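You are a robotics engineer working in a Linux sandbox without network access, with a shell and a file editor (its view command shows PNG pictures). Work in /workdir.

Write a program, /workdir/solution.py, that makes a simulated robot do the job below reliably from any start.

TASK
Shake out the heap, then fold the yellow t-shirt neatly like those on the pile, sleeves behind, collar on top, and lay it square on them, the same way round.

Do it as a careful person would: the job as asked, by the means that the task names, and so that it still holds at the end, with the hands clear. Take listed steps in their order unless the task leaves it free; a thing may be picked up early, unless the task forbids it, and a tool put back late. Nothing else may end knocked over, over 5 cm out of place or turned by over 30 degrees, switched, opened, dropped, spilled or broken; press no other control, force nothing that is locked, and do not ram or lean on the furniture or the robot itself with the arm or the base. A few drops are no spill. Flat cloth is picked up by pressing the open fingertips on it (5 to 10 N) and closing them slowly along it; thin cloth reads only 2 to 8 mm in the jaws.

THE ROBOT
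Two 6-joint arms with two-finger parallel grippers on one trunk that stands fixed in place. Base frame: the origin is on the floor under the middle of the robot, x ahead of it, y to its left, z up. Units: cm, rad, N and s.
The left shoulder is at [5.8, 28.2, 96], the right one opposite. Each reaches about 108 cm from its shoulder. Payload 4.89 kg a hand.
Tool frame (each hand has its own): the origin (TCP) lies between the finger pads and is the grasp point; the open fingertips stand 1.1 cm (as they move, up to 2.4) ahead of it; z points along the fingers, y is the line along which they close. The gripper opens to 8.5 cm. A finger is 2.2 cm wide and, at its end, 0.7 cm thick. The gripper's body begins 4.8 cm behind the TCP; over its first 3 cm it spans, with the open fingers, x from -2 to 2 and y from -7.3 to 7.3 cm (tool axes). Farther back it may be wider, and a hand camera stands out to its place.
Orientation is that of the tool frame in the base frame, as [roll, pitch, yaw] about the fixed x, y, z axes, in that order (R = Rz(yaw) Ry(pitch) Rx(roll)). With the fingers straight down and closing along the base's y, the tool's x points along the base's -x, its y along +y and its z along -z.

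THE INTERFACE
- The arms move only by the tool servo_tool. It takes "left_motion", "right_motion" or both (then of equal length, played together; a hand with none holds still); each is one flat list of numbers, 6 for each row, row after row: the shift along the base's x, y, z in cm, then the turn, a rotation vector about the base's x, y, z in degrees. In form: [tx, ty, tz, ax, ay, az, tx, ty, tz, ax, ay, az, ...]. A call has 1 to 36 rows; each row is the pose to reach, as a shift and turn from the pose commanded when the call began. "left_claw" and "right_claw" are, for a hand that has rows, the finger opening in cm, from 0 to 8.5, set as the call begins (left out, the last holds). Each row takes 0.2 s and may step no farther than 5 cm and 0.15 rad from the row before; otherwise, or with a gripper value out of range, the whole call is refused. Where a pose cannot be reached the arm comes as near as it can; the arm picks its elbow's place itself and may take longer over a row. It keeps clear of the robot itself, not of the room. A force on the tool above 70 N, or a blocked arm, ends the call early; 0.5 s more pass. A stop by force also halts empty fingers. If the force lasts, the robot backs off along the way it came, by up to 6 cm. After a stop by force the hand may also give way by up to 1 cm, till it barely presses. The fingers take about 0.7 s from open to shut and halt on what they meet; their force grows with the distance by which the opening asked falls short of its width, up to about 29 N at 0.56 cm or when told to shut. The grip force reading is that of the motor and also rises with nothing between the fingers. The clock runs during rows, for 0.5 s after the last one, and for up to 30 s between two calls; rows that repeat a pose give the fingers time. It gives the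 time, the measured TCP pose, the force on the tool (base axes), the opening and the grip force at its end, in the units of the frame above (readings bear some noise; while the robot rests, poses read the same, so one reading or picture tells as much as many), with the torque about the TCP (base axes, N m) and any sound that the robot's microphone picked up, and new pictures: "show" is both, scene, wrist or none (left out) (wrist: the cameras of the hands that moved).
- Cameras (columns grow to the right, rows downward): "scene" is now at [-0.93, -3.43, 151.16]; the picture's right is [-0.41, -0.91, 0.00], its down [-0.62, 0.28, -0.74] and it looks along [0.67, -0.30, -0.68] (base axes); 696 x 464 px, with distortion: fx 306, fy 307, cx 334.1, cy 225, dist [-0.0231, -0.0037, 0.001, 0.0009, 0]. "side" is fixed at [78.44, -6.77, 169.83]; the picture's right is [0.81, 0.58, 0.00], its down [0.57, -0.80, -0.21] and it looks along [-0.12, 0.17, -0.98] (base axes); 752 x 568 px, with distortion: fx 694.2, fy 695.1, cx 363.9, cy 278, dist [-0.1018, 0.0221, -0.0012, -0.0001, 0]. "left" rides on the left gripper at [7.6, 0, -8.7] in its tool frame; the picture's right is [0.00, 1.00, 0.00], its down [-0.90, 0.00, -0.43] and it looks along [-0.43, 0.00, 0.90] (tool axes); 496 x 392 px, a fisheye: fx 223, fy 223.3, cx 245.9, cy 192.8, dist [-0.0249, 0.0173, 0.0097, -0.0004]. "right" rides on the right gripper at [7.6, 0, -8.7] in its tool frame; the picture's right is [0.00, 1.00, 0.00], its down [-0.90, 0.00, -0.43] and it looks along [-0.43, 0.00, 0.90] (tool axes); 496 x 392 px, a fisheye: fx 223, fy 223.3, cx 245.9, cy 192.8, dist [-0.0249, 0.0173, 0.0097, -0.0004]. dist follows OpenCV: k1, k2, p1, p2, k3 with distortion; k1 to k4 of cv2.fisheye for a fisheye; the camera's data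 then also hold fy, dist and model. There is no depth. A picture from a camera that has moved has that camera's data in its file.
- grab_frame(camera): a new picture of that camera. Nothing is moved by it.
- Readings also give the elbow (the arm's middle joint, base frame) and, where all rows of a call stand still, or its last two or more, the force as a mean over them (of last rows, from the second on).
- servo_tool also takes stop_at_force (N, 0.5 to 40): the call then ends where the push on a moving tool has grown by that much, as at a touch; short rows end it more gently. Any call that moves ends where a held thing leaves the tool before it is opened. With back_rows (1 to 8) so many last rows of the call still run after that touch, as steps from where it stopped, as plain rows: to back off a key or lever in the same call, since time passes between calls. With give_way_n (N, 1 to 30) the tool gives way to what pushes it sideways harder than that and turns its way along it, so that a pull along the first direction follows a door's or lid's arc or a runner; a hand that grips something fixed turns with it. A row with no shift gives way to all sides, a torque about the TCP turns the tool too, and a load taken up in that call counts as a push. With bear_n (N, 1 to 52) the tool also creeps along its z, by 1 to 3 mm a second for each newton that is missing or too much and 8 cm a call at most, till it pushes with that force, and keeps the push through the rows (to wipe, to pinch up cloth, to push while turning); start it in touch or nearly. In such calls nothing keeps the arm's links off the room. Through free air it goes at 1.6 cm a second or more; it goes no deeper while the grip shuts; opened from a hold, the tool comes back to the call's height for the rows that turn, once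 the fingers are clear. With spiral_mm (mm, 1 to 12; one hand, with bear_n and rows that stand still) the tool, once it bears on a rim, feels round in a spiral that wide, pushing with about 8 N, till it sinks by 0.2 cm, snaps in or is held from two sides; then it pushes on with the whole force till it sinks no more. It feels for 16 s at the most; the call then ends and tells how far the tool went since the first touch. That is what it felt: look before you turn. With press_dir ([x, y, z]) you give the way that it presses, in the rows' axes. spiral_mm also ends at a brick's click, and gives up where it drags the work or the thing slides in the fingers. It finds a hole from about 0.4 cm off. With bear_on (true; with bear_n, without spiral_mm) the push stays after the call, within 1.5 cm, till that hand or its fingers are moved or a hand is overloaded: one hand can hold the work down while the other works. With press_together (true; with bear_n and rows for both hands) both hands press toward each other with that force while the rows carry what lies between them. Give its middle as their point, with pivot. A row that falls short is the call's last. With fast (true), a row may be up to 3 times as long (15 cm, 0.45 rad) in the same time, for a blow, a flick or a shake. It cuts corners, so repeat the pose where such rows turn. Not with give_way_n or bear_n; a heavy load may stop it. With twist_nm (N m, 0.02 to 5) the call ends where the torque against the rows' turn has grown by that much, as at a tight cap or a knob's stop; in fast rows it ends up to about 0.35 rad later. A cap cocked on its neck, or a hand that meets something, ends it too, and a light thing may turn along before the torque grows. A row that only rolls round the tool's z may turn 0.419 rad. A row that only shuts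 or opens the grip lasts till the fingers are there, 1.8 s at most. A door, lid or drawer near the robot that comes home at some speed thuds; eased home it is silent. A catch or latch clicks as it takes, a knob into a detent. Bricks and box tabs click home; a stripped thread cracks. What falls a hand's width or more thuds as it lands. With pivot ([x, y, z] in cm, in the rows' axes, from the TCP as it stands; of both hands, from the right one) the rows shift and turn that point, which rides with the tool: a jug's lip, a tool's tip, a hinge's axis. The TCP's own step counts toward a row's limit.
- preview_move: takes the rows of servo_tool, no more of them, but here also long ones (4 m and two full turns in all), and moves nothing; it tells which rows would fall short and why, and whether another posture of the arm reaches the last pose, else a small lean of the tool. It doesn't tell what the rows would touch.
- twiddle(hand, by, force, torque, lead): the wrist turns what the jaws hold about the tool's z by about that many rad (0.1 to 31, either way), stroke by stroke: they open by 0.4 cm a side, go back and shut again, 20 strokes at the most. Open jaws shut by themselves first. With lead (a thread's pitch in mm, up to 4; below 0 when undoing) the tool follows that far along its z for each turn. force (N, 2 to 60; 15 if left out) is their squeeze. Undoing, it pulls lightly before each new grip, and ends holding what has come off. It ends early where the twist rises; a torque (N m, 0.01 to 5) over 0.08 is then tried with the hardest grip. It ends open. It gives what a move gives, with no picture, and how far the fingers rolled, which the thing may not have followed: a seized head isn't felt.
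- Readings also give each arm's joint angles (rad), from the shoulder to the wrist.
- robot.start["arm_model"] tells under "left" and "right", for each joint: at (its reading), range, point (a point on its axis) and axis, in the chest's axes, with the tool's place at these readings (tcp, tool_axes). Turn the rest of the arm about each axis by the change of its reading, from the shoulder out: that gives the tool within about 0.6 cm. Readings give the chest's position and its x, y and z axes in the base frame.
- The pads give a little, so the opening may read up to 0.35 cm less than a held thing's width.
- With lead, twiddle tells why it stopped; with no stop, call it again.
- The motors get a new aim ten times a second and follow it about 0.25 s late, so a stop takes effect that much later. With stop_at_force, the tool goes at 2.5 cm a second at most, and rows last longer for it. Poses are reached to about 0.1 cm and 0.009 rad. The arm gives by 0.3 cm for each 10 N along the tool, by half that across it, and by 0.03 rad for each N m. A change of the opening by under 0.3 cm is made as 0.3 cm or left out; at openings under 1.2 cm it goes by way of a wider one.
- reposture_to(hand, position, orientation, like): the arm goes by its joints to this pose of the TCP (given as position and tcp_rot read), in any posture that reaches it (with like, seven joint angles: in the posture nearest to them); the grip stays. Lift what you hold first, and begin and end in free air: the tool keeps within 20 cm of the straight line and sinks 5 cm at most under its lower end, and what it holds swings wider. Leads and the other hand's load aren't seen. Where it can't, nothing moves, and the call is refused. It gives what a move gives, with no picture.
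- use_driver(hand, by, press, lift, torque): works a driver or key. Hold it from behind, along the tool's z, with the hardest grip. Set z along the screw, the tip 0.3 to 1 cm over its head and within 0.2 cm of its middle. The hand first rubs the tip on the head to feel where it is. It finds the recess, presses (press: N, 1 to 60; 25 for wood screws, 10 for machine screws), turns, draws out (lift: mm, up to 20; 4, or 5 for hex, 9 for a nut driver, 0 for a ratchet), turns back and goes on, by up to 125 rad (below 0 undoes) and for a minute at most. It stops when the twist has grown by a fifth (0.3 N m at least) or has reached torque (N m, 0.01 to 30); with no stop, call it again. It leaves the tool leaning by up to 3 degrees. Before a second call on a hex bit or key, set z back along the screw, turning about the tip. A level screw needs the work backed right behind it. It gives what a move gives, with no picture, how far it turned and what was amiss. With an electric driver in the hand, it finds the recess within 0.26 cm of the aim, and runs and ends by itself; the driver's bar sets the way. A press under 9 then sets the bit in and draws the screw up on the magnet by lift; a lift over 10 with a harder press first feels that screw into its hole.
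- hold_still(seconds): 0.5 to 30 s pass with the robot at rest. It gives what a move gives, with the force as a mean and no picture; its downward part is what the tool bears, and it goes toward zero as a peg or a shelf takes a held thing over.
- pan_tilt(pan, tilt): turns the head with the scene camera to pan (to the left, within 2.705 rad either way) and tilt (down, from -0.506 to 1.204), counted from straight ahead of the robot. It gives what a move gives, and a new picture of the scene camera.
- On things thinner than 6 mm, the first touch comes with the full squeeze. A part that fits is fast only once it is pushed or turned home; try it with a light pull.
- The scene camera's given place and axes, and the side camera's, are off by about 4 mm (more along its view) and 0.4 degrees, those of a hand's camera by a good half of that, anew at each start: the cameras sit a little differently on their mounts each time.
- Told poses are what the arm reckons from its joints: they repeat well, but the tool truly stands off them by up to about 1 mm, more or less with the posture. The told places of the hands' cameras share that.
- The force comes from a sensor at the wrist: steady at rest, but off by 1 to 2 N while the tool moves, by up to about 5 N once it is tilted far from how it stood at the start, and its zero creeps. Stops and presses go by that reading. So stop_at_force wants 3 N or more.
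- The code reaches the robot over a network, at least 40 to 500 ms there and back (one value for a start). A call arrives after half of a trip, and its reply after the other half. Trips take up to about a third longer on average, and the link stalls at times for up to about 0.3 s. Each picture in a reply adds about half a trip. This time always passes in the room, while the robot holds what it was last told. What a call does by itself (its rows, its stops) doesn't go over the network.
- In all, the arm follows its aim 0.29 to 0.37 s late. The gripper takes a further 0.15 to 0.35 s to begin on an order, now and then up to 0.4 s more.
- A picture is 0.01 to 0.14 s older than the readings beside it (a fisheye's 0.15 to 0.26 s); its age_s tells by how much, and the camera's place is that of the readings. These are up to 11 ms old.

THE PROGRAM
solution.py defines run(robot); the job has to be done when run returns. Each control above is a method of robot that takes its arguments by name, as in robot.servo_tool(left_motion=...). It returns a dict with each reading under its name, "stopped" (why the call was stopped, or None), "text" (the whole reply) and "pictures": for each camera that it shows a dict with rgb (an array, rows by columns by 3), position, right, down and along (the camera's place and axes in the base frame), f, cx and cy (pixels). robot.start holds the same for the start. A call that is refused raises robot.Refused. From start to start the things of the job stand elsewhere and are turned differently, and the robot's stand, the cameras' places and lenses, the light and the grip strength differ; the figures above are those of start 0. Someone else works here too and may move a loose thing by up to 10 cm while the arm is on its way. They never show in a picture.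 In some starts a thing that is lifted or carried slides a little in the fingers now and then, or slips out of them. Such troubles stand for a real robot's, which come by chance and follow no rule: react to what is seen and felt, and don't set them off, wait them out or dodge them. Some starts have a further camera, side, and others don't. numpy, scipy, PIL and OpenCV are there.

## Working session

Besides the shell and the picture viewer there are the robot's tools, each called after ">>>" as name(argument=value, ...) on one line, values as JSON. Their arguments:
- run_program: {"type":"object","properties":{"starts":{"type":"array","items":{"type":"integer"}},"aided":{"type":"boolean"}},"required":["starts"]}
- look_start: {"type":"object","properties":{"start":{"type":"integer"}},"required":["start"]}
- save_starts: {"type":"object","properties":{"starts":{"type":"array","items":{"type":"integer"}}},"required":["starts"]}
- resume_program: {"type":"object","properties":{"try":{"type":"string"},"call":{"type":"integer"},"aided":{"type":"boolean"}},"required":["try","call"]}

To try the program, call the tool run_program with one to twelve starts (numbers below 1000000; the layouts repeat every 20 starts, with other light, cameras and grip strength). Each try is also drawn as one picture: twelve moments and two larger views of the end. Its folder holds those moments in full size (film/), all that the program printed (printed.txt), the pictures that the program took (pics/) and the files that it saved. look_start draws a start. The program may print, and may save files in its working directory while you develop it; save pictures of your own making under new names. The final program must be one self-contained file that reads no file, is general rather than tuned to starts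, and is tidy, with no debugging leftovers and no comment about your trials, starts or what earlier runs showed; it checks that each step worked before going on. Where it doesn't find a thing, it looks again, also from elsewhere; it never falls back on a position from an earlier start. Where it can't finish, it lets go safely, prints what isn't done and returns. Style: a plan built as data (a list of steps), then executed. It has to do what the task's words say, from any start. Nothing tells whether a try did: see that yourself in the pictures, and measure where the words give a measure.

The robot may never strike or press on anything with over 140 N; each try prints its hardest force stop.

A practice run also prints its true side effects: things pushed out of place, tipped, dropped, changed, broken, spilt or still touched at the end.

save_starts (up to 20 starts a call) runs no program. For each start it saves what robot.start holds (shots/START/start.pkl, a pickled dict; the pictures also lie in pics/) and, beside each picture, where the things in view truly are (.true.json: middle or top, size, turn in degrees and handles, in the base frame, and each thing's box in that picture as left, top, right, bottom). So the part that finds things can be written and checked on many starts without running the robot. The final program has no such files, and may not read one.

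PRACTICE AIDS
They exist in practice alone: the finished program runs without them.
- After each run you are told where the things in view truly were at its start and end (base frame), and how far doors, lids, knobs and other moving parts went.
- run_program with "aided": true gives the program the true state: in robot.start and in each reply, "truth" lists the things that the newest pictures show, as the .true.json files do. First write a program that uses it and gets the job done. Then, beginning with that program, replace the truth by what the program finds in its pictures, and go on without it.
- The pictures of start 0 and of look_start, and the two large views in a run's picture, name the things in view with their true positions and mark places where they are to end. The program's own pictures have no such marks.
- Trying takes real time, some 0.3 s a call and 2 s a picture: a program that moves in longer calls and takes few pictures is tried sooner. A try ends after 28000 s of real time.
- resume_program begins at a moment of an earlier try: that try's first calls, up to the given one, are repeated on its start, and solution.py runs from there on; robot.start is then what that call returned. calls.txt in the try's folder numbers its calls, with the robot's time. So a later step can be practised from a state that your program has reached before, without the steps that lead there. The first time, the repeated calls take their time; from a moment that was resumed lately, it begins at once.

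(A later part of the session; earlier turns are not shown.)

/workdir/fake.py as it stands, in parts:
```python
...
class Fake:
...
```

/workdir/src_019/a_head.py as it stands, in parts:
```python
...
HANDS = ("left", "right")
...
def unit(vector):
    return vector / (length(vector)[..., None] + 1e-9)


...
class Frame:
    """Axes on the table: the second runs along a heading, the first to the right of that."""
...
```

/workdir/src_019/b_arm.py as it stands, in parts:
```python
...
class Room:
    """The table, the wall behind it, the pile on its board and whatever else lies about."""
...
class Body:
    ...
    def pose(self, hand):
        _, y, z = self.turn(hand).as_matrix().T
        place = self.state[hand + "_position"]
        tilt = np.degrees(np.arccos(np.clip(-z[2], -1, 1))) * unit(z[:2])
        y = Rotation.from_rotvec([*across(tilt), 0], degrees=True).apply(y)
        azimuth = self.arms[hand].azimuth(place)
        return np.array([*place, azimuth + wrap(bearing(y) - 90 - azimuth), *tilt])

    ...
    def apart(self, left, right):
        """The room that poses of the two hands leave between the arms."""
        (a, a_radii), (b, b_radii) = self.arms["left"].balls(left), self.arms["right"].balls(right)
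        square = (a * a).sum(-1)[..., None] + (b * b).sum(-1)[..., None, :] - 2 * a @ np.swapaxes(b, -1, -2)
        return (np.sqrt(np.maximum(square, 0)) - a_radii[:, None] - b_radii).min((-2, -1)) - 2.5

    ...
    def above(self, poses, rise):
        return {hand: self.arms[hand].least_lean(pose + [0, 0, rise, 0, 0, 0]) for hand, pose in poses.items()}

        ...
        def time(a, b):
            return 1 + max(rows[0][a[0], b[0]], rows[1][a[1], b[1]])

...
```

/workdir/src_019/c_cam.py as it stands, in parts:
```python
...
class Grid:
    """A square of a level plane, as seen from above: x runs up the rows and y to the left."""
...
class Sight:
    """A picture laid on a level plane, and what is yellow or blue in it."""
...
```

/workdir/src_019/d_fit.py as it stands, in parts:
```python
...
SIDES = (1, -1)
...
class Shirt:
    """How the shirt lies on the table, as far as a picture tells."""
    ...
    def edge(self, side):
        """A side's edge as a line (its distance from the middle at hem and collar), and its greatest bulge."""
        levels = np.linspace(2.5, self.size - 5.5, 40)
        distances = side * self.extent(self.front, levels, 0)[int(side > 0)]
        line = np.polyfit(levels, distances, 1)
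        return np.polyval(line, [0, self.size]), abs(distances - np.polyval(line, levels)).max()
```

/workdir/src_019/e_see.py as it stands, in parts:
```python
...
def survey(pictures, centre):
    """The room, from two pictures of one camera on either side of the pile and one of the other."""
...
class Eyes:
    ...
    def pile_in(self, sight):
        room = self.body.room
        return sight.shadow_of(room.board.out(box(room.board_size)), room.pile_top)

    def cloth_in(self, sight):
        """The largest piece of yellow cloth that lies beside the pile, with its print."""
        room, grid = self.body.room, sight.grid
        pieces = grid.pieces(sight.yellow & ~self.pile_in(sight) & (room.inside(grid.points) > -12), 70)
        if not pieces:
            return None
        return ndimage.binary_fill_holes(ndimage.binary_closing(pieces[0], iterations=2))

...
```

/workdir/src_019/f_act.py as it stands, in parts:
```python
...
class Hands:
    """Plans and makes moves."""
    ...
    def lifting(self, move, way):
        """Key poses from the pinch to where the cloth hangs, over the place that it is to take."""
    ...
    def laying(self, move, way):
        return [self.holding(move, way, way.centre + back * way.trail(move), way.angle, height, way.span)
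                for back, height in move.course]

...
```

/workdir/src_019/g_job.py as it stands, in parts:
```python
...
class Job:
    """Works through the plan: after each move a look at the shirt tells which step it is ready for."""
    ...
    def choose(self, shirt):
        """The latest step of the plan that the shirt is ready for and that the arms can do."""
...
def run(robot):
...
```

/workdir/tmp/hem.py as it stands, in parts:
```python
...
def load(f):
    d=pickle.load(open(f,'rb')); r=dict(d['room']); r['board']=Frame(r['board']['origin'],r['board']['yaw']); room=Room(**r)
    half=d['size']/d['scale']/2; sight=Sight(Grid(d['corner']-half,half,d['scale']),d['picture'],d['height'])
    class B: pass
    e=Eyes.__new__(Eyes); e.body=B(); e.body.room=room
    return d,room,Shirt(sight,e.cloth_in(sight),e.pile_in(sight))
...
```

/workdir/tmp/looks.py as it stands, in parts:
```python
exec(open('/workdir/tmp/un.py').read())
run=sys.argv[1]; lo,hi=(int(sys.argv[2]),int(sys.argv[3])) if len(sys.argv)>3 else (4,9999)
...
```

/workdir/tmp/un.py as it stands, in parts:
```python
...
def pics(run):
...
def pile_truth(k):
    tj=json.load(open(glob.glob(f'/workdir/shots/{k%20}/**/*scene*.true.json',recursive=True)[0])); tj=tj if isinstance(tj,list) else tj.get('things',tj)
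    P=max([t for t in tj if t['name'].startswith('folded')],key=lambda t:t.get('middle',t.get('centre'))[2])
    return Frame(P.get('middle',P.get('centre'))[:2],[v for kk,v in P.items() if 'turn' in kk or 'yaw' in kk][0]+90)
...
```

View /workdir/tmp/l1013.png

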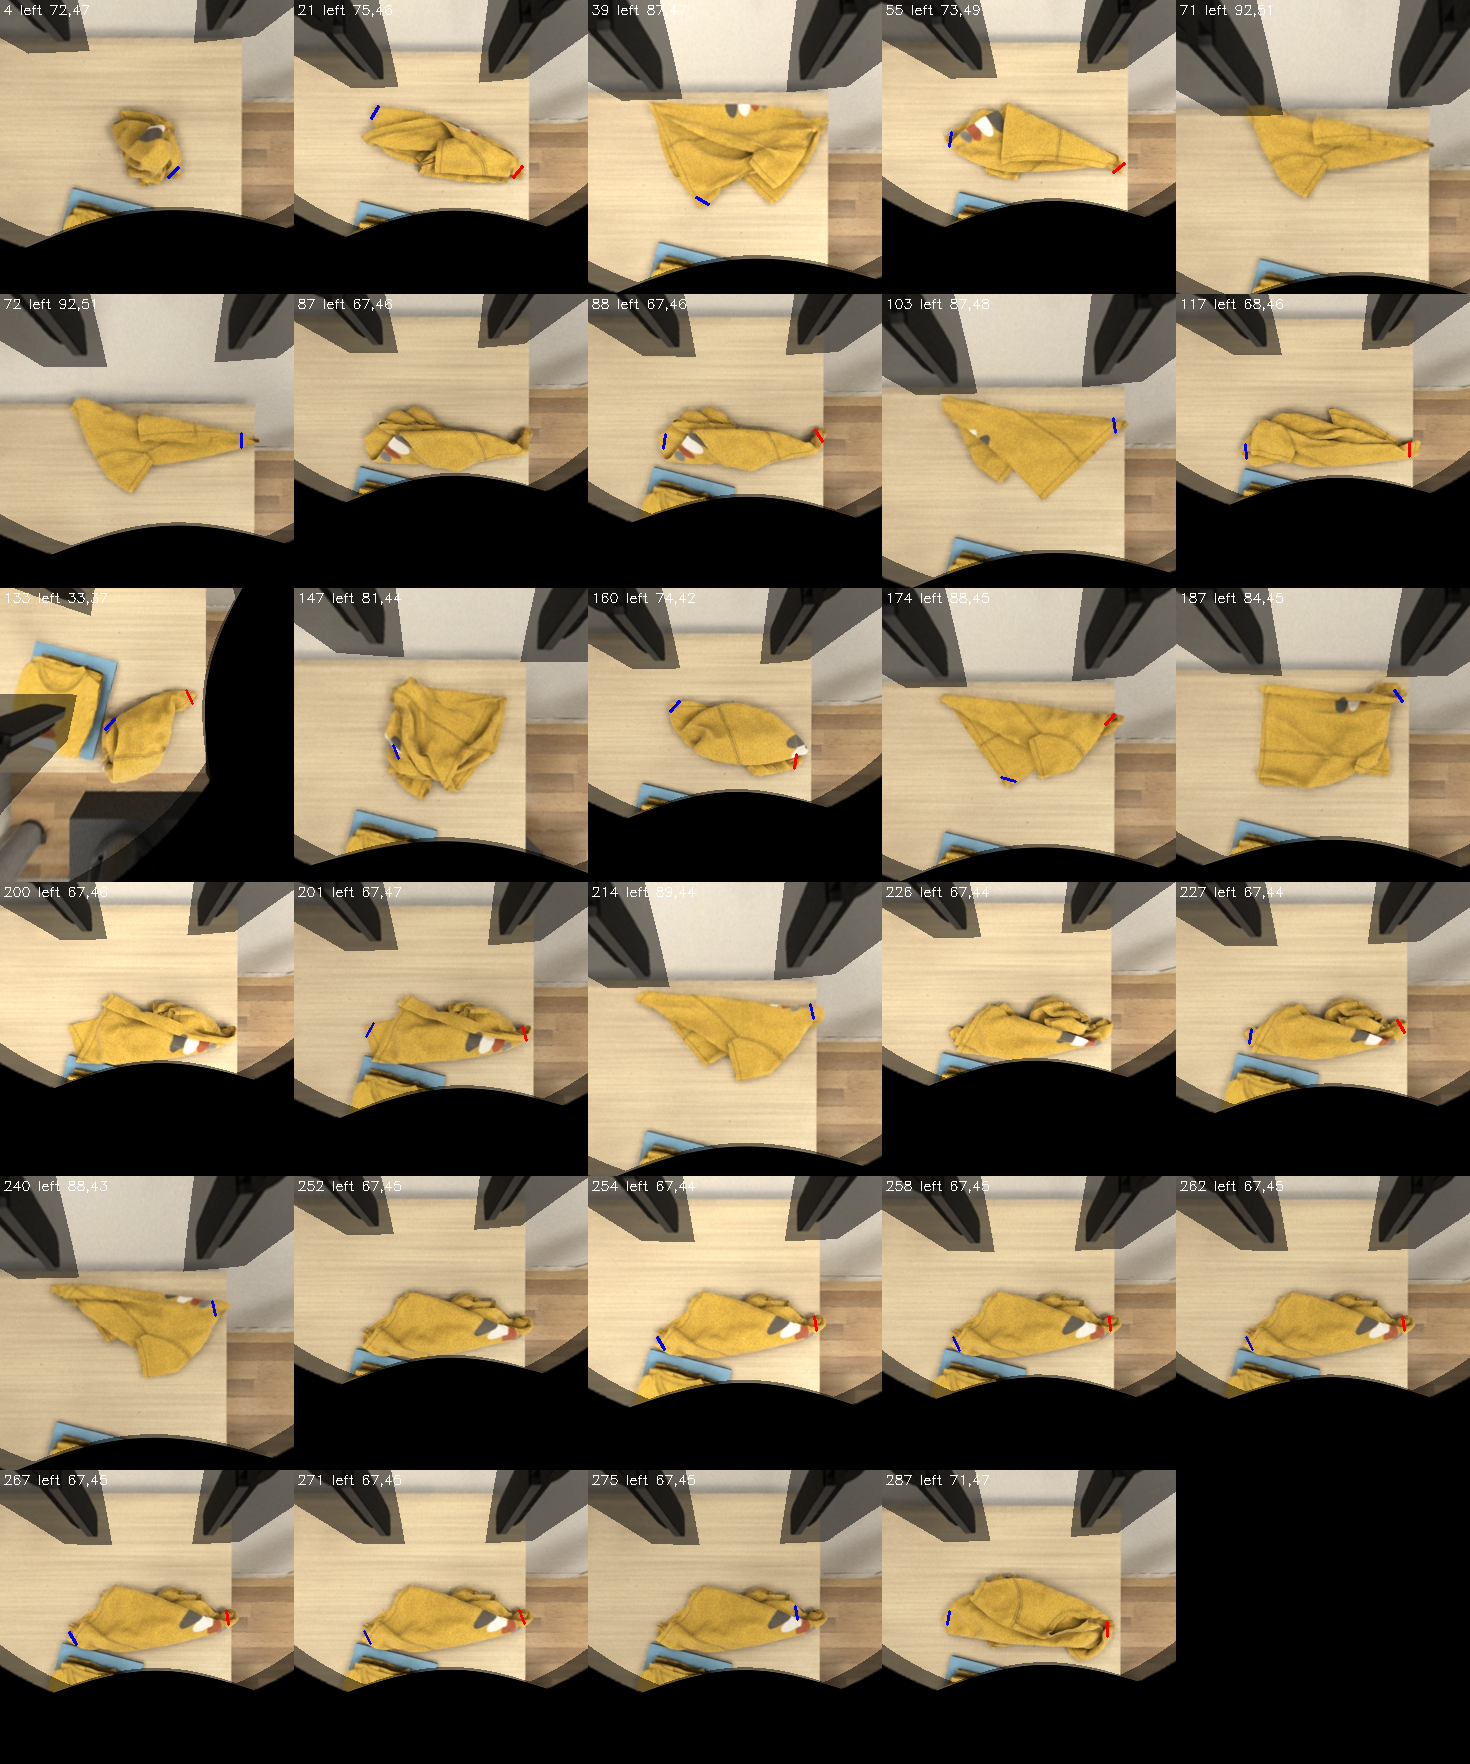

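View /workdir/tmp/l1033.png

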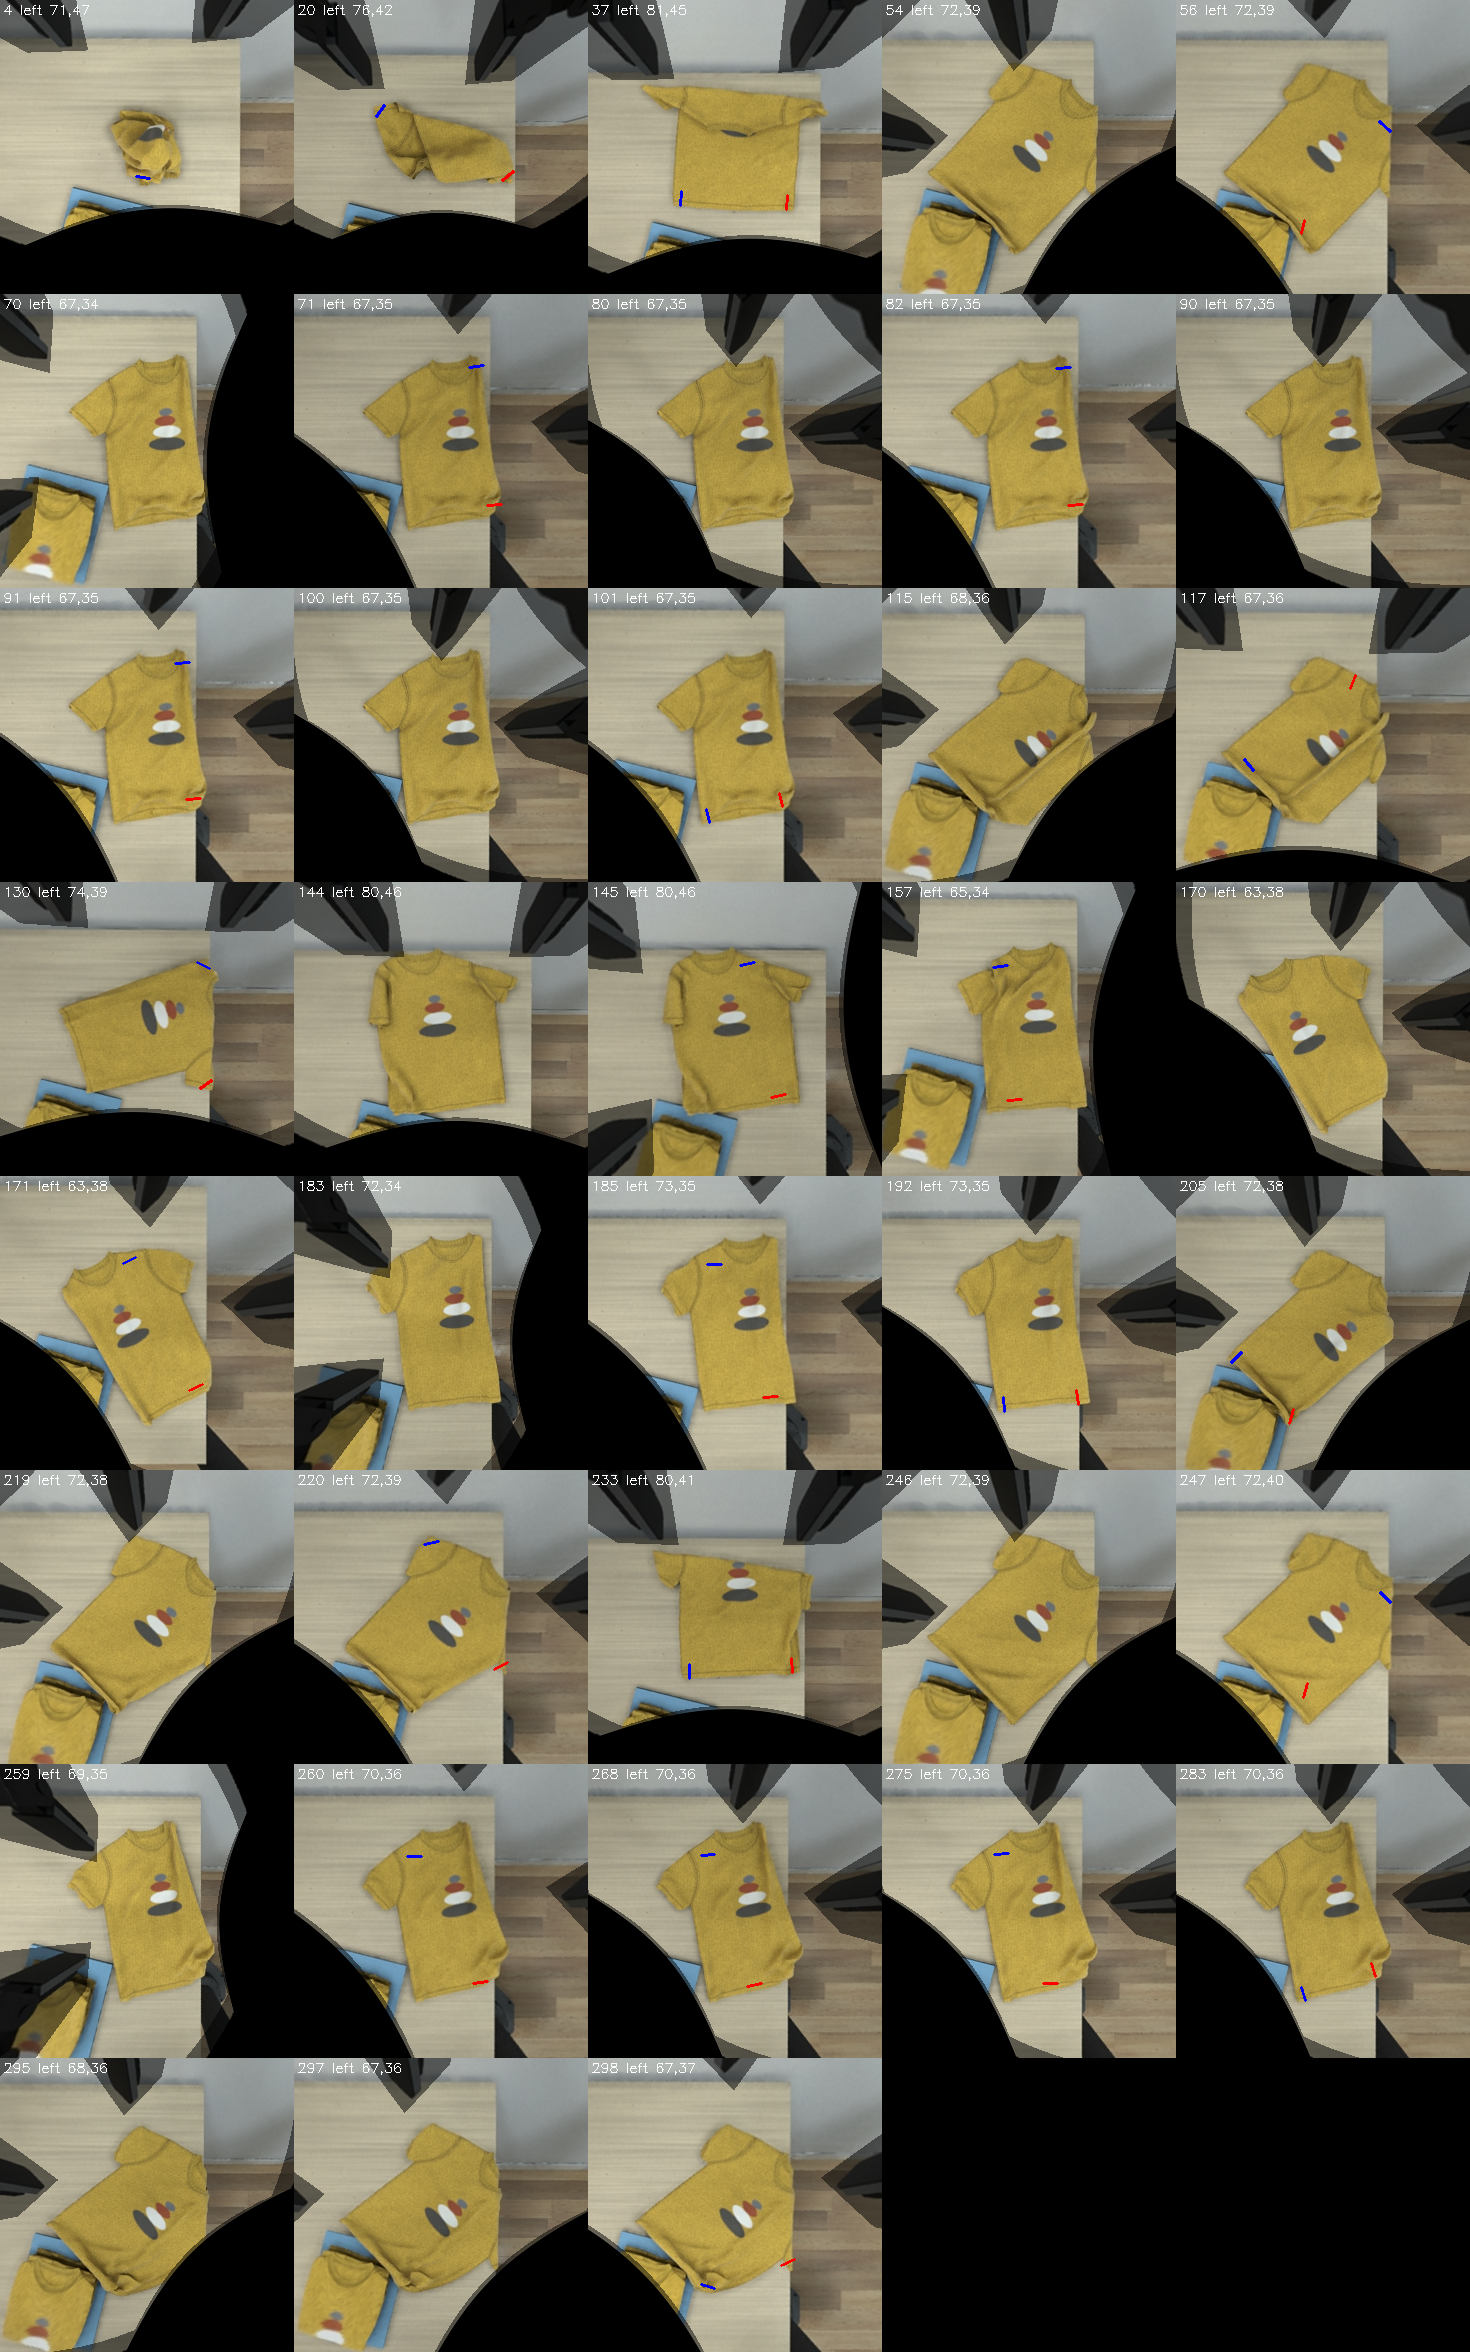

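```bash
cd /workdir; cat tmp/dry.py; cat tmp/t2.py | head -30; cat tmp/fmap.py | head -40; ls runs/019_start1033/pics | grep left.png | tr '\n' ' '; awk '{printf "%s:%s ",$1,$2}' runs/019_start1033/calls.txt | cut -c1-1500
```

```text
import os,glob,sys
os.chdir('/workdir/tmp'); exec(open('/workdir/devx.py').read())
sys.path.insert(0,'/workdir'); from fake import Fake
class FS:
    def __init__(s,place,poly,prt):
        s.grid=g=Grid(place.out(np.mean(poly,0)),48,4)
        def fill(P):
            m=np.zeros((g.size,g.size),np.uint8); cv2.fillPoly(m,[(g.cells(place.out(P))[:,::-1]*8).astype(np.int32)],1,shift=3); return m>0
        s.mask=fill(poly); s.seen=np.ones_like(s.mask); el=lambda v,a,b: fill(np.array([0,v])+heading(np.arange(0,360,20))*[a,b])&prt
        r,d=el(29.3,2.8,1.5),el(22,5.3,2); s.yellow=s.mask&~r&~d; s.red=r*0.6; s.blue=s.yellow*-0.8; s.light=d*-0.9
def half(f): return np.array([(0,0),(f[0],0),(f[1],45.7),*PATTERN[6:]])
def draw(im,P,c,closed=True): cv2.polylines(im,[((np.array([125,100])-P)[:,::-1]*2.2*8).astype(np.int32)],closed,c,1,cv2.LINE_AA,3)
ims=[]
_tr=Body.transit
def tr(self,goals,**o):
    try: return _tr(self,goals,**o)
    except Setback as e:
        pickle.dump((k,self.poses(),goals),open('tf_%d_%d.pkl'%(k,it),'wb')); print('TF',{h:p.round().tolist() for h,p in self.poses().items()},{h:p.round().tolist() for h,p in goals.items()}); raise
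Body.transit=tr
for k in eval(sys.argv[1]):
    f=Fake(k); job=Job(f); b=job.body; room=b.room=job.room=true_room(k); room.left=room.right+145; H=job.hands=Hands(b,job.eyes)
    job.eyes.still_there=lambda *a:True; job.eyes.view_pile=lambda *r:Top(np.array([[-10,-11.5],[10.5,10.5]]),None,None); room.height=73.6; room.pile_top=78.6
    T=[t for t in f.start['truth'] if t['name']=='yellow t-shirt'][0]; c=np.array(T['centre'][:2]); tip=np.array(T['own_corners'][2][:2])
    poly=heading(np.arange(-80,261,20))*9; poly=np.vstack([poly,[(-1.4,-11.5),(1.4,-11.5)]]); fs=FS(Frame(c,bearing(c-tip)),poly,False)
    im=np.full((250,340,3),255,np.uint8); draw(im,room.board.out(box(room.board_size)),(0,0,0)); draw(im,np.array([(room.front,room.right),(room.back,room.right),(room.back,room.left),(room.front,room.left)]),(0,0,0))
    out=[]
    for it in range(7):
        sh=Shirt(fs,fs.mask,fs.mask&False); t=time.process_time()
        try: job.eyes.look(spaced(sh.outline,6.0),74,26)
        except Setback as e: out.append('LOOKFAIL '+str({h:p.round() for h,p in b.poses().items()}))
        try: n,move,way=job.choose(sh)
        except Setback as e: out.append('FAIL '+str(e)); break
        t=time.process_time()-t; job.tried[n]+=1; job.let_go=way.ends()
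        keys=[way.pinches,*H.lifting(move,way),*H.laying(move,way)]
        pin=' '.join('%d/%d'%(abs(wrap(p[3]+90-move.closings[0 if len(way.pinches)==1 else int(np.argmin(length(move.points-p[:2])))],180)),length(p[4:])) for p in way.pinches.values())
        out.append(f"{'ABCDEF'[n]}{'h' if n==2 and abs(move.marks[0,1]-move.marks[1,1])<5 else ''} {H.line(way.pinches)[1]:.0f}>{way.angle:.0f} [{pin}] L{max(length(p[4:]) for q in keys for p in q.values()):.0f}/{max(length(p[4:]) for p in keys[-1].values()):.0f} m{b.course_margin(keys):.1f} {t:.1f}s")
        if n==5: out.append('at %s sw%s c%d '%(move.points.mean(0).round(),move.swerve,move.cost)+' '.join('%d,%d'%tuple(p[4:]@heading(p[3])*np.sign(heading(p[3])@(q['left']-q['right'])[:2]) for p in q.values()) for q in keys)+' tw '+str([round(wrap(keys[-1][h][3]-keys[0][h][3]-way.angle+H.line(way.pinches)[1])) for h in HANDS]))
        try: H.make(sh,move,way)
        except Setback as e: out.append('SETBACK '+str(e))
        H.touches=[73.6]; room.height=73.6; room.pile_top=78.6
        if n==5: break
        s=np.sign(move.marks[0,0]); Fh=FOLD
        poly=[np.array([(0,-2),(8,18),(9,43),(1,41),(-7,22)]),mirrored([(17.6,0),(17.6,28),(27,33),(25,35)]),mirrored(PATTERN),np.vstack([half(Fh)*[s,1],PATTERN[::-1]*[-s,1]]),mirrored(half(Fh))][n]
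        fs=FS(way.place(),poly,n>=2); draw(im,way.place().out(poly),[(200,200,200),(255,150,0),(0,170,0),(0,0,255),(255,0,255)][n])
    print(k,int(f.s['t']),' | '.join(out),flush=True); cv2.putText(im,str(k),(3,14),0,.5,(0,0,255),1); ims.append(im)
while len(ims)%5: ims.append(ims[0]*0)
cv2.imwrite('dry%s.png'%sys.argv[1][6:8].strip(',)'),np.vstack([np.hstack(ims[i:i+5]) for i in range(0,len(ims),5)]))
from hem import *
from ed1 import sub
sys.path.insert(0,'/workdir'); from fake import Fake
def job_at(f):
    d,room,s=load(f); k=int(f.split('start')[1].split('/')[0]); job=Job(Fake(k)); job.room=job.body.room=room; job.hands=Hands(job.body,job.eyes); job.let_go=np.zeros((2,2)); return job,s
if __name__=='__main__':
    job,s=job_at('/workdir/runs/016_start570/05_look.pkl'); H=job.hands
    for m in lay_flat(job,s):
        print(m.points,m.closings)
        for marks,choices in H.grasps(m):
            print(marks,[(round(c,1),{h:p.round().tolist() for h,p in P.items()}) for P,c in choices]); print([(round(c),p,a) for c,p,a in H.places(m,marks)])
        print(H.plan([m]))
        for hands in itertools.permutations(HANDS): print(hands,[H.strain(h,p,0,48) for h,p in zip(hands,m.points)])
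exec(open('/workdir/tmp/l13.py').read().split('for yaw in')[0])
job.measure_pile=lambda:None; job.pile=Frame(room.board.origin,room.board.yaw)
class S:
    size=47.5
    def __init__(s,f): s.front=f
    def edge(s,side): return FOLD-float(sys.argv[2]),0.2
def tryit(x,y,yaw,verbose=False):
    sh=S(Frame(Frame([x,y],yaw).out([0,-23.5]),yaw)); r=H.plan(fold_onto_pile(job,sh))
    if not r: return '        x        '
    move,way=r; m=H.margin(move,way,way.pinches,*H.lifting(move,way))
    return ' %s%3d/%3d%3d/%3d%s'%({None:'h',0.0:' ',0.35:'s'}[move.swerve],*(v for p in way.pinches.values() for v in (wrap(p[3]-yaw-90,180),p[4:]@heading(yaw+90))),'!' if m<-0.4 else ' ')
if len(sys.argv)<4:
  for yaw in (-100,-90,-78):
    print('yaw',yaw,list(range(int(room.board.origin[1])+12,int(room.board.origin[1])-20,-6)))
    for x in range(92,70,-3):
        print(x,''.join(tryit(x,y,yaw) for y in range(int(room.board.origin[1])+12,int(room.board.origin[1])-20,-6)),flush=True)
000_left.png 001_left.png 002_left.png 004_left.png 006_left.png 020_left.png 021_left.png 037_left.png 039_left.png 054_left.png 056_left.png 057_left.png 070_left.png 071_left.png 073_left.png 076_left.png 080_left.png 082_left.png 083_left.png 086_left.png 090_left.png 091_left.png 093_left.png 096_left.png 100_left.png 101_left.png 102_left.png 115_left.png 117_left.png 118_left.png 130_left.png 131_left.png 144_left.png 145_left.png 146_left.png 157_left.png 158_left.png 170_left.png 171_left.png 172_left.png 183_left.png 185_left.png 186_left.png 188_left.png 192_left.png 194_left.png 205_left.png 207_left.png 219_left.png 220_left.png 221_left.png 233_left.png 234_left.png 246_left.png 247_left.png 248_left.png 259_left.png 260_left.png 261_left.png 264_left.png 268_left.png 269_left.png 271_left.png 275_left.png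 276_left.png 279_left.png 283_left.png 284_left.png 295_left.png 297_left.png 298_left.png 299_left.png 1:3.4 2:8.1 3:13.8 4:17.1 5:18.6 6:21.0 7:25.4 8:29.1 9:32.1 10:34.3 11:39.3 12:40.9 13:42.0 14:44.4 15:49.4 16:50.9 17:52.1 18:58.9 19:62.6 20:66.7 21:69.8 22:72.0 23:76.2 24:77.7 25:79.1 26:83.7 27:89.0 28:90.6 29:91.7 30:94.3 31:99.3 32:101.3 33:104.3 34:106.6 35:111.8 36:113.4 37:114.5 38:119.8 39:123.5 40:145.7 41:147.2 42:148.4 43:152.2 44:157.8 45:159.3 46:161.5 47:166.7 48:168.5 49:169.9 50:174.5 51:179.4 52:203.0 53:205.2 54:206.6 55:208.1 56:210.5 57:211.6 58:215.5 59:217.8 60:243.1 61:245.5 62:246.9 63:248.4 64:249.8 65:251.0 66:254.8 67:256.8 68:282.5 69:284.0 70:286.3 71:287.8 72:289.2 73:290.4 74:294.3 75:296.7 76:303.2 77:304.7 78:305.9 79:312.7 80:318.8 81:320.7 82:324.0 83:326.2 84:332.1 85:333.5 86:334.7 87:340.1 88:342.6 89:356.1 90:357.6 91:358.8 92:365.6 93:369.9 94:371.6 95:373.6 96:379.0 97:380.9 98:382.1 99:386.7 100:393.1 101:394.6 102:395.8 103:402.6 104:409.4 105:411.8 106:414.9 107:417.1 108:421.7 109:423.4 110:424.8 111:430.8 112:434.6 113:443.8 114:445.4 115:446.5 116:453.3 117:458.3 118:459.8 119:463.5 120:468.9 121:470.4 122:471.6 123:475.8 124:508.0 125:509.5 126:510.7 127:515.5 128:519.7 129:521.5 130:531.6 131:536.6 132:538.5 133:539.7 134:546.8 135:548.7 136:566.5 137:568.0 138:569.2 139:575.9 140:580.6 141:582.1 142:584.7 143:590.5 144:593.4 145:594.5 146:598.8 147:603.7 148:622.6 149:624.3 150:626.1 151:627.6 152:629.0 153:630.1 154:634.5 155:641.1 156:642.6 157:643.8 158:646.6 159:652.0 160:653.7 161:656.8 162:659.1 163:665.1 164:666.7 1
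```

```bash
cd /workdir; cat >> tmp/un.py <<'EOF'
sys.path.insert(0,'/workdir'); from fake import Fake
import pickle
def tcp_pose(q,job):
    y=q['right']; x=-(0.43*q['along']+0.9*q['down']); z=0.9*q['along']-0.43*q['down']; R=Rotation.from_matrix(np.stack([unit(x),y,unit(z)],1))
    h=q['cam']; job.body.state=dict(job.body.state); job.body.state[h+'_position']=list(q['position']-7.6*unit(x)+8.7*unit(z)); job.body.state[h+'_tcp_rot']=list(R.as_euler('xyz'))
    return job.body.pose(h)
def replay(run):
    k=int(run.split('start')[1]); P=pics(run); job=Job(Fake(k)); get=lambda n,c:[p for p in P if p['n']==n and p['cam']==c][0]
    c=f'/workdir/tmp/room_{run}.pkl'
    if os.path.exists(c):
        d=pickle.load(open(c,'rb')); room=Room(**{**d,'board':Frame(*d['board'])})
    else:
        ns=sorted({p['n'] for p in P}); n1=[n for n in ns if n and abs(tcp_pose(get(n,'left'),job)[2]-121)<1.5 and abs(tcp_pose(get(n,'right'),job)[2]-121)<1.5][0]
        room,_=survey([get(ns[ns.index(n1)-1],'left'),get(n1,'left'),get(n1,'right')],pile_truth(k).origin)
        room.pile_top+=73.6-room.height; room.height=73.6
        pickle.dump({**vars(room),'board':(room.board.origin,room.board.yaw)},open(c,'wb'))
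    job.room=job.body.room=room; job.hands=Hands(job.body,job.eyes); job.let_go=np.zeros((2,2))
    def shirt(n,cam='left'):
        p=get(n,cam); s=Sight(Grid(p['position'][:2],60,1),p,74.5); m=job.eyes.cloth_in(s)
        s=Sight(Grid(s.grid.points[m].mean(0),48,4),p,74.5); return Shirt(s,job.eyes.cloth_in(s),job.eyes.pile_in(s))
    return job,P,get,shirt
EOF
python3 - <<'EOF'
exec(open('/workdir/tmp/un.py').read())
import time
job,P,get,shirt=replay('019_start1033'); print(vars(job.room),vars(job.room.board)); b=job.body; H=job.hands
for n in (57,73,76,83,86,93,96,146,158,172,186,188,261,264):
    ps={h:tcp_pose(get(n,h),job) for h in HANDS}; print(n,{h:p.round(1).tolist() for h,p in ps.items()},'apart %.1f'%b.apart(ps['left'],ps['right']))
for n in (56,71,145,157,171,185,260):
    s=shirt(n); t=time.time(); k,move,way=job.choose(s)
    keys=[b.above(way.pinches,9),way.pinches,*H.lifting(move,way),*H.laying(move,way)]
    print(n,'ABCDEF'[k],'%.0fs'%(time.time()-t),s.front and [[np.round(x,1).tolist() for x in s.edge(q)] for q in SIDES],way.centre,way.angle)
    for K in keys: print('     ',{h:p.round().tolist() for h,p in K.items()},'apart %.1f'%b.apart(K['left'],K['right']))
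EOF
```

```text
{'height': 73.6, 'front': np.float64(21.473180273366374), 'back': np.float64(103.80492591732084), 'right': np.float64(20.139215305655874), 'left': np.float64(169.47096094961034), 'board': <__main__.Frame object at 0x7f453eced6d0>, 'board_size': array([24.07341958, 28.83174564]), 'pile_top': np.float64(79.0), 'clutter': array([[ 76.8890531 , 152.55508813],
       [ 74.0176663 , 155.42647493],
       [ 72.8890531 , 158.60552862],
       [ 70.04265965, 158.90148157],
       [ 66.66685176, 158.55508813],
       [ 63.567653  , 160.87648822],
       [ 60.5498196 , 162.71585463],
       [ 58.03198619, 159.69802122],
       [ 56.72125956, 156.88729459],
       [ 53.8890531 , 154.5854652 ],
       [ 56.88540667, 152.05873456],
       [ 58.3425799 , 148.60156132],
       [ 60.26276389, 145.55508813],
       [ 63.17113994, 146.33717497],
       [ 65.8890531 , 143.83804362],
       [ 69.04553141, 144.05508813],
       [ 72.07075166, 143.55508813],
       [ 75.32826001, 145.49429504],
       [ 76.13898664, 148.80502167]])} {'origin': array([42.8890531 , 61.05508813]), 'yaw': -14.311042785644531, 'axes': array([[-0.24718577, -0.96896811],
       [ 0.96896811, -0.24718577]])}
57 {'left': [78.1, 21.9, 85.7, -42.1, -0.3, -0.2], 'right': [49.2, 44.7, 85.6, 77.8, 4.8, 24.4]} apart -0.1
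73 {'left': [88.4, 24.9, 87.9, 5.9, -0.3, -0.2], 'right': [48.9, 19.8, 88.2, 5.3, -0.2, -0.1]} apart -1.9
76 {'left': [88.5, 24.7, 87.7, 5.9, 0.0, 0.2], 'right': [49.4, 20.9, 87.9, 6.3, 0.2, -0.0]} apart -2.2
83 {'left': [87.8, 25.1, 88.6, 4.1, -0.0, 0.3], 'right': [48.8, 21.7, 87.7, 6.0, -0.2, 0.3]} apart -1.5
86 {'left': [87.7, 25.3, 88.3, 6.0, -0.1, -0.0], 'right': [48.7, 21.8, 87.7, 5.9, -0.1, 0.0]} apart -1.5
93 {'left': [87.8, 25.0, 88.4, 4.4, 0.1, 0.2], 'right': [48.7, 21.7, 87.7, 5.6, -0.1, 0.2]} apart -1.6
96 {'left': [87.6, 25.3, 88.4, 5.6, -0.1, 0.2], 'right': [48.7, 21.8, 87.7, 6.1, 0.1, -0.2]} apart -1.5
146 {'left': [98.3, 42.4, 85.7, 12.3, 24.4, 5.4], 'right': [60.9, 33.5, 85.6, 12.5, 11.9, 4.6]} apart -0.3
158 {'left': [83.3, 42.3, 85.7, 5.6, -0.2, 0.3], 'right': [45.1, 38.2, 85.5, 186.0, -0.2, 0.4]} apart -2.2
172 {'left': [81.2, 43.2, 85.6, 27.9, -0.3, 0.3], 'right': [44.8, 24.2, 85.6, 27.4, -0.2, 0.1]} apart 4.3
186 {'left': [89.4, 41.5, 92.3, -1.1, 8.3, 0.9], 'right': [51.8, 25.4, 90.6, 4.9, 5.5, 2.1]} apart 1.5
188 {'left': [90.2, 43.0, 89.4, 5.4, 9.6, 1.3], 'right': [51.8, 35.1, 88.2, 6.7, 6.2, 2.8]} apart -1.1
261 {'left': [85.5, 43.8, 92.2, 3.5, -0.3, -0.1], 'right': [49.5, 25.0, 90.5, 9.6, -0.3, -0.2]} apart 2.5
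264 {'left': [86.4, 45.5, 89.2, 10.6, -0.4, 0.2], 'right': [49.3, 33.8, 88.2, 11.7, -0.0, -0.2]} apart -0.8
56 D 14s [[[19.4, 14.1], 5.1], [[16.3, 20.7], 2.8]] [67.47318027 22.13921531] 7.5
      {'right': [49.0, 44.0, 85.0, 78.0, 6.0, 29.0], 'left': [78.0, 22.0, 85.0, -42.0, 0.0, 0.0]} apart 1.8
      {'right': [49.0, 44.0, 76.0, 78.0, 6.0, 29.0], 'left': [78.0, 22.0, 76.0, -42.0, 0.0, -0.0]} apart 4.2
      {'left': [78.0, 22.0, 83.0, -42.0, 0.0, -0.0], 'right': [49.0, 44.0, 83.0, 78.0, 15.0, 10.0]} apart 1.2
      {'left': [78.0, 22.0, 114.0, -42.0, 0.0, -0.0], 'right': [49.0, 44.0, 114.0, 78.0, -4.0, 60.0]} apart 0.4
      {'left': [82.0, 31.0, 118.0, -19.0, 6.0, -1.0], 'right': [47.0, 41.0, 118.0, 101.0, -3.0, 48.0]} apart 0.5
      {'left': [83.0, 42.0, 118.0, 4.0, 12.0, -0.0], 'right': [47.0, 37.0, 118.0, 124.0, -1.0, 30.0]} apart 1.4
      {'left': [82.0, 53.0, 111.0, 4.0, 6.0, 1.0], 'right': [45.0, 48.0, 111.0, 124.0, -5.0, 48.0]} apart 0.6
      {'left': [83.0, 48.0, 98.0, 4.0, 5.0, -3.0], 'right': [46.0, 44.0, 98.0, 124.0, -2.0, 24.0]} apart 0.6
      {'left': [84.0, 38.0, 85.0, 4.0, 0.0, -0.0], 'right': [47.0, 34.0, 85.0, 124.0, -6.0, -0.0]} apart 0.9
      {'right': [48.0, 30.0, 81.0, 124.0, 0.0, 0.0], 'left': [85.0, 34.0, 81.0, 4.0, 0.0, -0.0]} apart 2.6
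      {'right': [48.0, 25.0, 80.0, 124.0, 0.0, 0.0], 'left': [85.0, 30.0, 80.0, 4.0, 0.0, -0.0]} apart 3.6
      {'right': [49.0, 20.0, 77.0, 124.0, 0.0, 0.0], 'left': [86.0, 25.0, 77.0, 4.0, 0.0, -0.0]} apart 4.4
71 D 14s [[[9.5, 7.7], 1.2], [[16.1, 23.2], 7.2]] [69.47318027 26.13921531] 15.0
      {'right': [49.0, 22.0, 85.0, 6.0, 0.0, 0.0], 'left': [88.0, 25.0, 85.0, 6.0, 0.0, 0.0]} apart -2.2
      {'right': [49.0, 22.0, 76.0, 6.0, 0.0, 0.0], 'left': [88.0, 25.0, 76.0, 6.0, 0.0, 0.0]} apart 1.3
      {'left': [88.0, 25.0, 83.0, 6.0, 0.0, -0.0], 'right': [49.0, 22.0, 83.0, 6.0, -5.0, 3.0]} apart 0.7
      {'left': [88.0, 25.0, 114.0, 6.0, 23.0, -5.0], 'right': [49.0, 22.0, 114.0, 6.0, 0.0, 0.0]} apart 0.5
      {'left': [84.0, 48.0, 118.0, 16.0, 18.0, 1.0], 'right': [46.0, 38.0, 118.0, 46.0, -2.0, 30.0]} apart 1.5
      {'left': [81.0, 59.0, 111.0, 16.0, 18.0, 4.0], 'right': [43.0, 49.0, 111.0, 16.0, -7.0, 48.0]} apart 0.5
      {'left': [83.0, 55.0, 98.0, 16.0, 0.0, 0.0], 'right': [44.0, 44.0, 98.0, 16.0, -21.0, 29.0]} apart 2.4
      {'left': [85.0, 45.0, 85.0, 16.0, 0.0, 0.0], 'right': [46.0, 34.0, 85.0, 16.0, -3.0, 5.0]} apart 0.9
      {'right': [47.0, 31.0, 81.0, 16.0, 0.0, 0.0], 'left': [86.0, 41.0, 81.0, 16.0, 0.0, -0.0]} apart 1.4
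      {'right': [49.0, 26.0, 80.0, 16.0, 0.0, 0.0], 'left': [88.0, 36.0, 80.0, 16.0, 0.0, -0.0]} apart 2.4
      {'right': [50.0, 21.0, 77.0, 16.0, 0.0, 0.0], 'left': [89.0, 31.0, 77.0, 16.0, 0.0, -0.0]} apart 3.3
145 D 3s [[[15.9, 20.7], 8.7], [[17.0, 15.6], 3.0]] [67.47318027 22.13921531] 7.5
      {'left': [98.0, 42.0, 85.0, 12.0, 24.0, 5.0], 'right': [61.0, 34.0, 85.0, 12.0, 12.0, 5.0]} apart -0.1
      {'left': [98.0, 42.0, 76.0, 12.0, 24.0, 5.0], 'right': [61.0, 34.0, 76.0, 12.0, 10.0, 2.0]} apart 1.5
      {'left': [98.0, 42.0, 83.0, 12.0, 12.0, 0.0], 'right': [61.0, 34.0, 83.0, 12.0, 1.0, 12.0]} apart 2.0
      {'left': [98.0, 42.0, 114.0, 12.0, 30.0, 0.0], 'right': [61.0, 34.0, 114.0, 12.0, 4.0, 36.0]} apart 2.1
      {'left': [84.0, 42.0, 118.0, 7.0, 24.0, -0.0], 'right': [46.0, 37.0, 118.0, 7.0, -2.0, 30.0]} apart 0.4
      {'left': [83.0, 53.0, 111.0, 7.0, 12.0, 2.0], 'right': [44.0, 48.0, 111.0, 7.0, -7.0, 54.0]} apart 0.7
      {'left': [84.0, 48.0, 98.0, 7.0, 0.0, 0.0], 'right': [45.0, 43.0, 98.0, 7.0, -3.0, 36.0]} apart 0.7
      {'left': [85.0, 39.0, 85.0, 7.0, 0.0, -0.0], 'right': [46.0, 33.0, 85.0, 7.0, -5.0, 3.0]} apart 1.0
      {'left': [85.0, 35.0, 81.0, 7.0, 0.0, -0.0], 'right': [47.0, 30.0, 81.0, 7.0, 0.0, 0.0]} apart 1.9
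      {'left': [86.0, 30.0, 80.0, 7.0, 0.0, -0.0], 'right': [48.0, 25.0, 80.0, 7.0, 0.0, 0.0]} apart 2.6
      {'left': [87.0, 25.0, 77.0, 7.0, 0.0, -0.0], 'right': [48.0, 20.0, 77.0, 7.0, 0.0, 0.0]} apart 3.4
157 D 20s [[[11.0, 9.2], 0.6], [[16.3, 19.6], 7.2]] [59.47318027 48.13921531] 22.5
      {'right': [45.0, 38.0, 85.0, 6.0, 0.0, 0.0], 'left': [83.0, 42.0, 85.0, 6.0, 0.0, 0.0]} apart -2.6
      {'right': [45.0, 38.0, 76.0, 6.0, 0.0, 0.0], 'left': [83.0, 42.0, 76.0, 6.0, 0.0, 0.0]} apart 1.0
      {'left': [83.0, 42.0, 83.0, 6.0, 0.0, 0.0], 'right': [45.0, 38.0, 83.0, 6.0, -11.0, 5.0]} apart 1.6
      {'left': [83.0, 42.0, 114.0, 6.0, 16.0, -9.0], 'right': [45.0, 38.0, 114.0, 36.0, -2.0, 24.0]} apart 0.8
      {'left': [84.0, 39.0, 118.0, 22.0, 10.0, -6.0], 'right': [48.0, 25.0, 118.0, 22.0, 3.0, 5.0]} apart 0.8
      {'right': [53.0, 14.0, 111.0, 22.0, 0.0, 0.0], 'left': [88.0, 29.0, 111.0, 22.0, 6.0, -1.0]} apart 4.6
      {'right': [51.0, 19.0, 98.0, 22.0, 0.0, 0.0], 'left': [87.0, 33.0, 98.0, 22.0, 0.0, -0.0]} apart 2.8
      {'right': [47.0, 28.0, 85.0, 22.0, 0.0, 0.0], 'left': [83.0, 43.0, 85.0, 22.0, 0.0, 0.0]} apart 3.2
      {'right': [45.0, 31.0, 81.0, 22.0, 0.0, 0.0], 'left': [81.0, 46.0, 81.0, 22.0, 0.0, 0.0]} apart 3.4
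      {'right': [43.0, 36.0, 80.0, 22.0, 0.0, 0.0], 'left': [79.0, 51.0, 80.0, 22.0, 0.0, 0.0]} apart 1.4
      {'left': [77.0, 56.0, 77.0, 22.0, 0.0, 0.0], 'right': [42.0, 41.0, 77.0, 22.0, -6.0, 2.0]} apart 1.8
171 D 11s [[[14.8, 23.9], 5.9], [[7.6, 11.5], 3.8]] [73.47318027 24.13921531] 7.5
      {'right': [45.0, 24.0, 85.0, 28.0, 0.0, 0.0], 'left': [81.0, 43.0, 85.0, 28.0, 0.0, 0.0]} apart 4.2
      {'right': [45.0, 24.0, 76.0, 28.0, 0.0, 0.0], 'left': [81.0, 43.0, 76.0, 28.0, 0.0, 0.0]} apart 6.4
      {'right': [45.0, 24.0, 83.0, 28.0, 0.0, 0.0], 'left': [81.0, 43.0, 83.0, 28.0, 0.0, 0.0]} apart 4.8
      {'left': [81.0, 43.0, 114.0, 28.0, 0.0, 0.0], 'right': [45.0, 24.0, 114.0, 28.0, -3.0, 5.0]} apart 0.7
      {'left': [92.0, 44.0, 118.0, 8.0, 30.0, 1.0], 'right': [51.0, 39.0, 118.0, 38.0, -1.0, 36.0]} apart 1.0
      {'left': [90.0, 56.0, 111.0, 8.0, 19.0, 15.0], 'right': [49.0, 50.0, 111.0, 8.0, -5.0, 60.0]} apart 0.9
      {'left': [91.0, 51.0, 98.0, 8.0, 18.0, 2.0], 'right': [50.0, 45.0, 98.0, 8.0, -2.0, 30.0]} apart 0.5
      {'left': [92.0, 41.0, 85.0, 8.0, 12.0, -0.0], 'right': [51.0, 35.0, 85.0, 8.0, -3.0, 5.0]} apart 0.4
      {'left': [93.0, 37.0, 81.0, 8.0, 6.0, -0.0], 'right': [52.0, 31.0, 81.0, 8.0, -5.0, 3.0]} apart 0.5
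      {'left': [93.0, 32.0, 80.0, 8.0, 0.0, -0.0], 'right': [52.0, 26.0, 80.0, 8.0, -10.0, 7.0]} apart 0.9
      {'left': [94.0, 27.0, 77.0, 8.0, 0.0, -0.0], 'right': [53.0, 21.0, 77.0, 8.0, -5.0, 11.0]} apart 1.6
185 D 15s [[[9.1, 7.9], 0.7], [[15.8, 23.4], 6.1]] [63.47318027 48.13921531] 15.0
      {'left': [92.0, 42.0, 85.0, 6.0, 10.0, 1.0], 'right': [51.0, 37.0, 85.0, 6.0, 1.0, 3.0]} apart -2.1
      {'left': [92.0, 42.0, 76.0, 6.0, 10.0, 1.0], 'right': [51.0, 37.0, 76.0, 6.0, 0.0, 0.0]} apart 0.8
      {'left': [92.0, 42.0, 83.0, 6.0, 6.0, -0.0], 'right': [51.0, 37.0, 83.0, 6.0, -6.0, 10.0]} apart 0.5
      {'left': [92.0, 42.0, 114.0, 6.0, 24.0, -0.0], 'right': [51.0, 37.0, 114.0, 36.0, -0.0, 30.0]} apart 0.9
      {'left': [88.0, 37.0, 118.0, 15.0, 24.0, -2.0], 'right': [48.0, 26.0, 118.0, 15.0, 0.0, 12.0]} apart 0.7
      {'left': [91.0, 26.0, 111.0, 15.0, 12.0, -2.0], 'right': [51.0, 15.0, 111.0, 15.0, 0.0, 0.0]} apart 1.7
      {'left': [90.0, 30.0, 98.0, 15.0, 0.0, -0.0], 'right': [50.0, 20.0, 98.0, 15.0, -5.0, 3.0]} apart 0.6
      {'left': [87.0, 40.0, 85.0, 15.0, 0.0, -0.0], 'right': [47.0, 29.0, 85.0, 15.0, -5.0, 3.0]} apart 0.6
      {'left': [86.0, 44.0, 81.0, 15.0, 0.0, 0.0], 'right': [46.0, 33.0, 81.0, 15.0, -0.0, 6.0]} apart 0.8
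      {'left': [85.0, 49.0, 80.0, 15.0, 0.0, 0.0], 'right': [45.0, 38.0, 80.0, 15.0, -3.0, 5.0]} apart 1.1
      {'left': [84.0, 54.0, 77.0, 15.0, 0.0, 0.0], 'right': [43.0, 43.0, 77.0, 15.0, -7.0, 10.0]} apart 2.0
260 D 15s [[[10.6, 7.8], 3.1], [[15.7, 23.1], 5.5]] [59.47318027 46.13921531] 22.5
      {'right': [48.0, 36.0, 85.0, 12.0, 0.0, 0.0], 'left': [88.0, 45.0, 85.0, 12.0, 0.0, 0.0]} apart -2.1
      {'right': [48.0, 36.0, 76.0, 12.0, 0.0, 0.0], 'left': [88.0, 45.0, 76.0, 12.0, 0.0, 0.0]} apart 1.1
      {'left': [88.0, 45.0, 83.0, 12.0, 0.0, 0.0], 'right': [48.0, 36.0, 83.0, 12.0, -11.0, 6.0]} apart 1.8
      {'left': [88.0, 45.0, 114.0, 12.0, 24.0, 1.0], 'right': [48.0, 36.0, 114.0, 12.0, -1.0, 24.0]} apart 0.9
      {'left': [85.0, 38.0, 118.0, 22.0, 10.0, -7.0], 'right': [48.0, 22.0, 118.0, 22.0, 5.0, 3.0]} apart 1.1
      {'right': [52.0, 12.0, 111.0, 22.0, 0.0, 0.0], 'left': [89.0, 27.0, 111.0, 22.0, 11.0, 4.0]} apart 6.8
      {'right': [50.0, 16.0, 98.0, 22.0, 0.0, 0.0], 'left': [87.0, 32.0, 98.0, 22.0, 0.0, -0.0]} apart 3.0
      {'right': [46.0, 26.0, 85.0, 22.0, 0.0, 0.0], 'left': [83.0, 41.0, 85.0, 22.0, 0.0, -0.0]} apart 3.0
      {'right': [45.0, 29.0, 81.0, 22.0, 0.0, 0.0], 'left': [82.0, 45.0, 81.0, 22.0, 0.0, 0.0]} apart 3.4
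      {'right': [43.0, 34.0, 80.0, 22.0, 0.0, 0.0], 'left': [80.0, 49.0, 80.0, 22.0, 0.0, 0.0]} apart 1.9
      {'left': [78.0, 54.0, 77.0, 22.0, 0.0, 0.0], 'right': [41.0, 38.0, 77.0, 22.0, -6.0, 2.0]} apart 2.0
```

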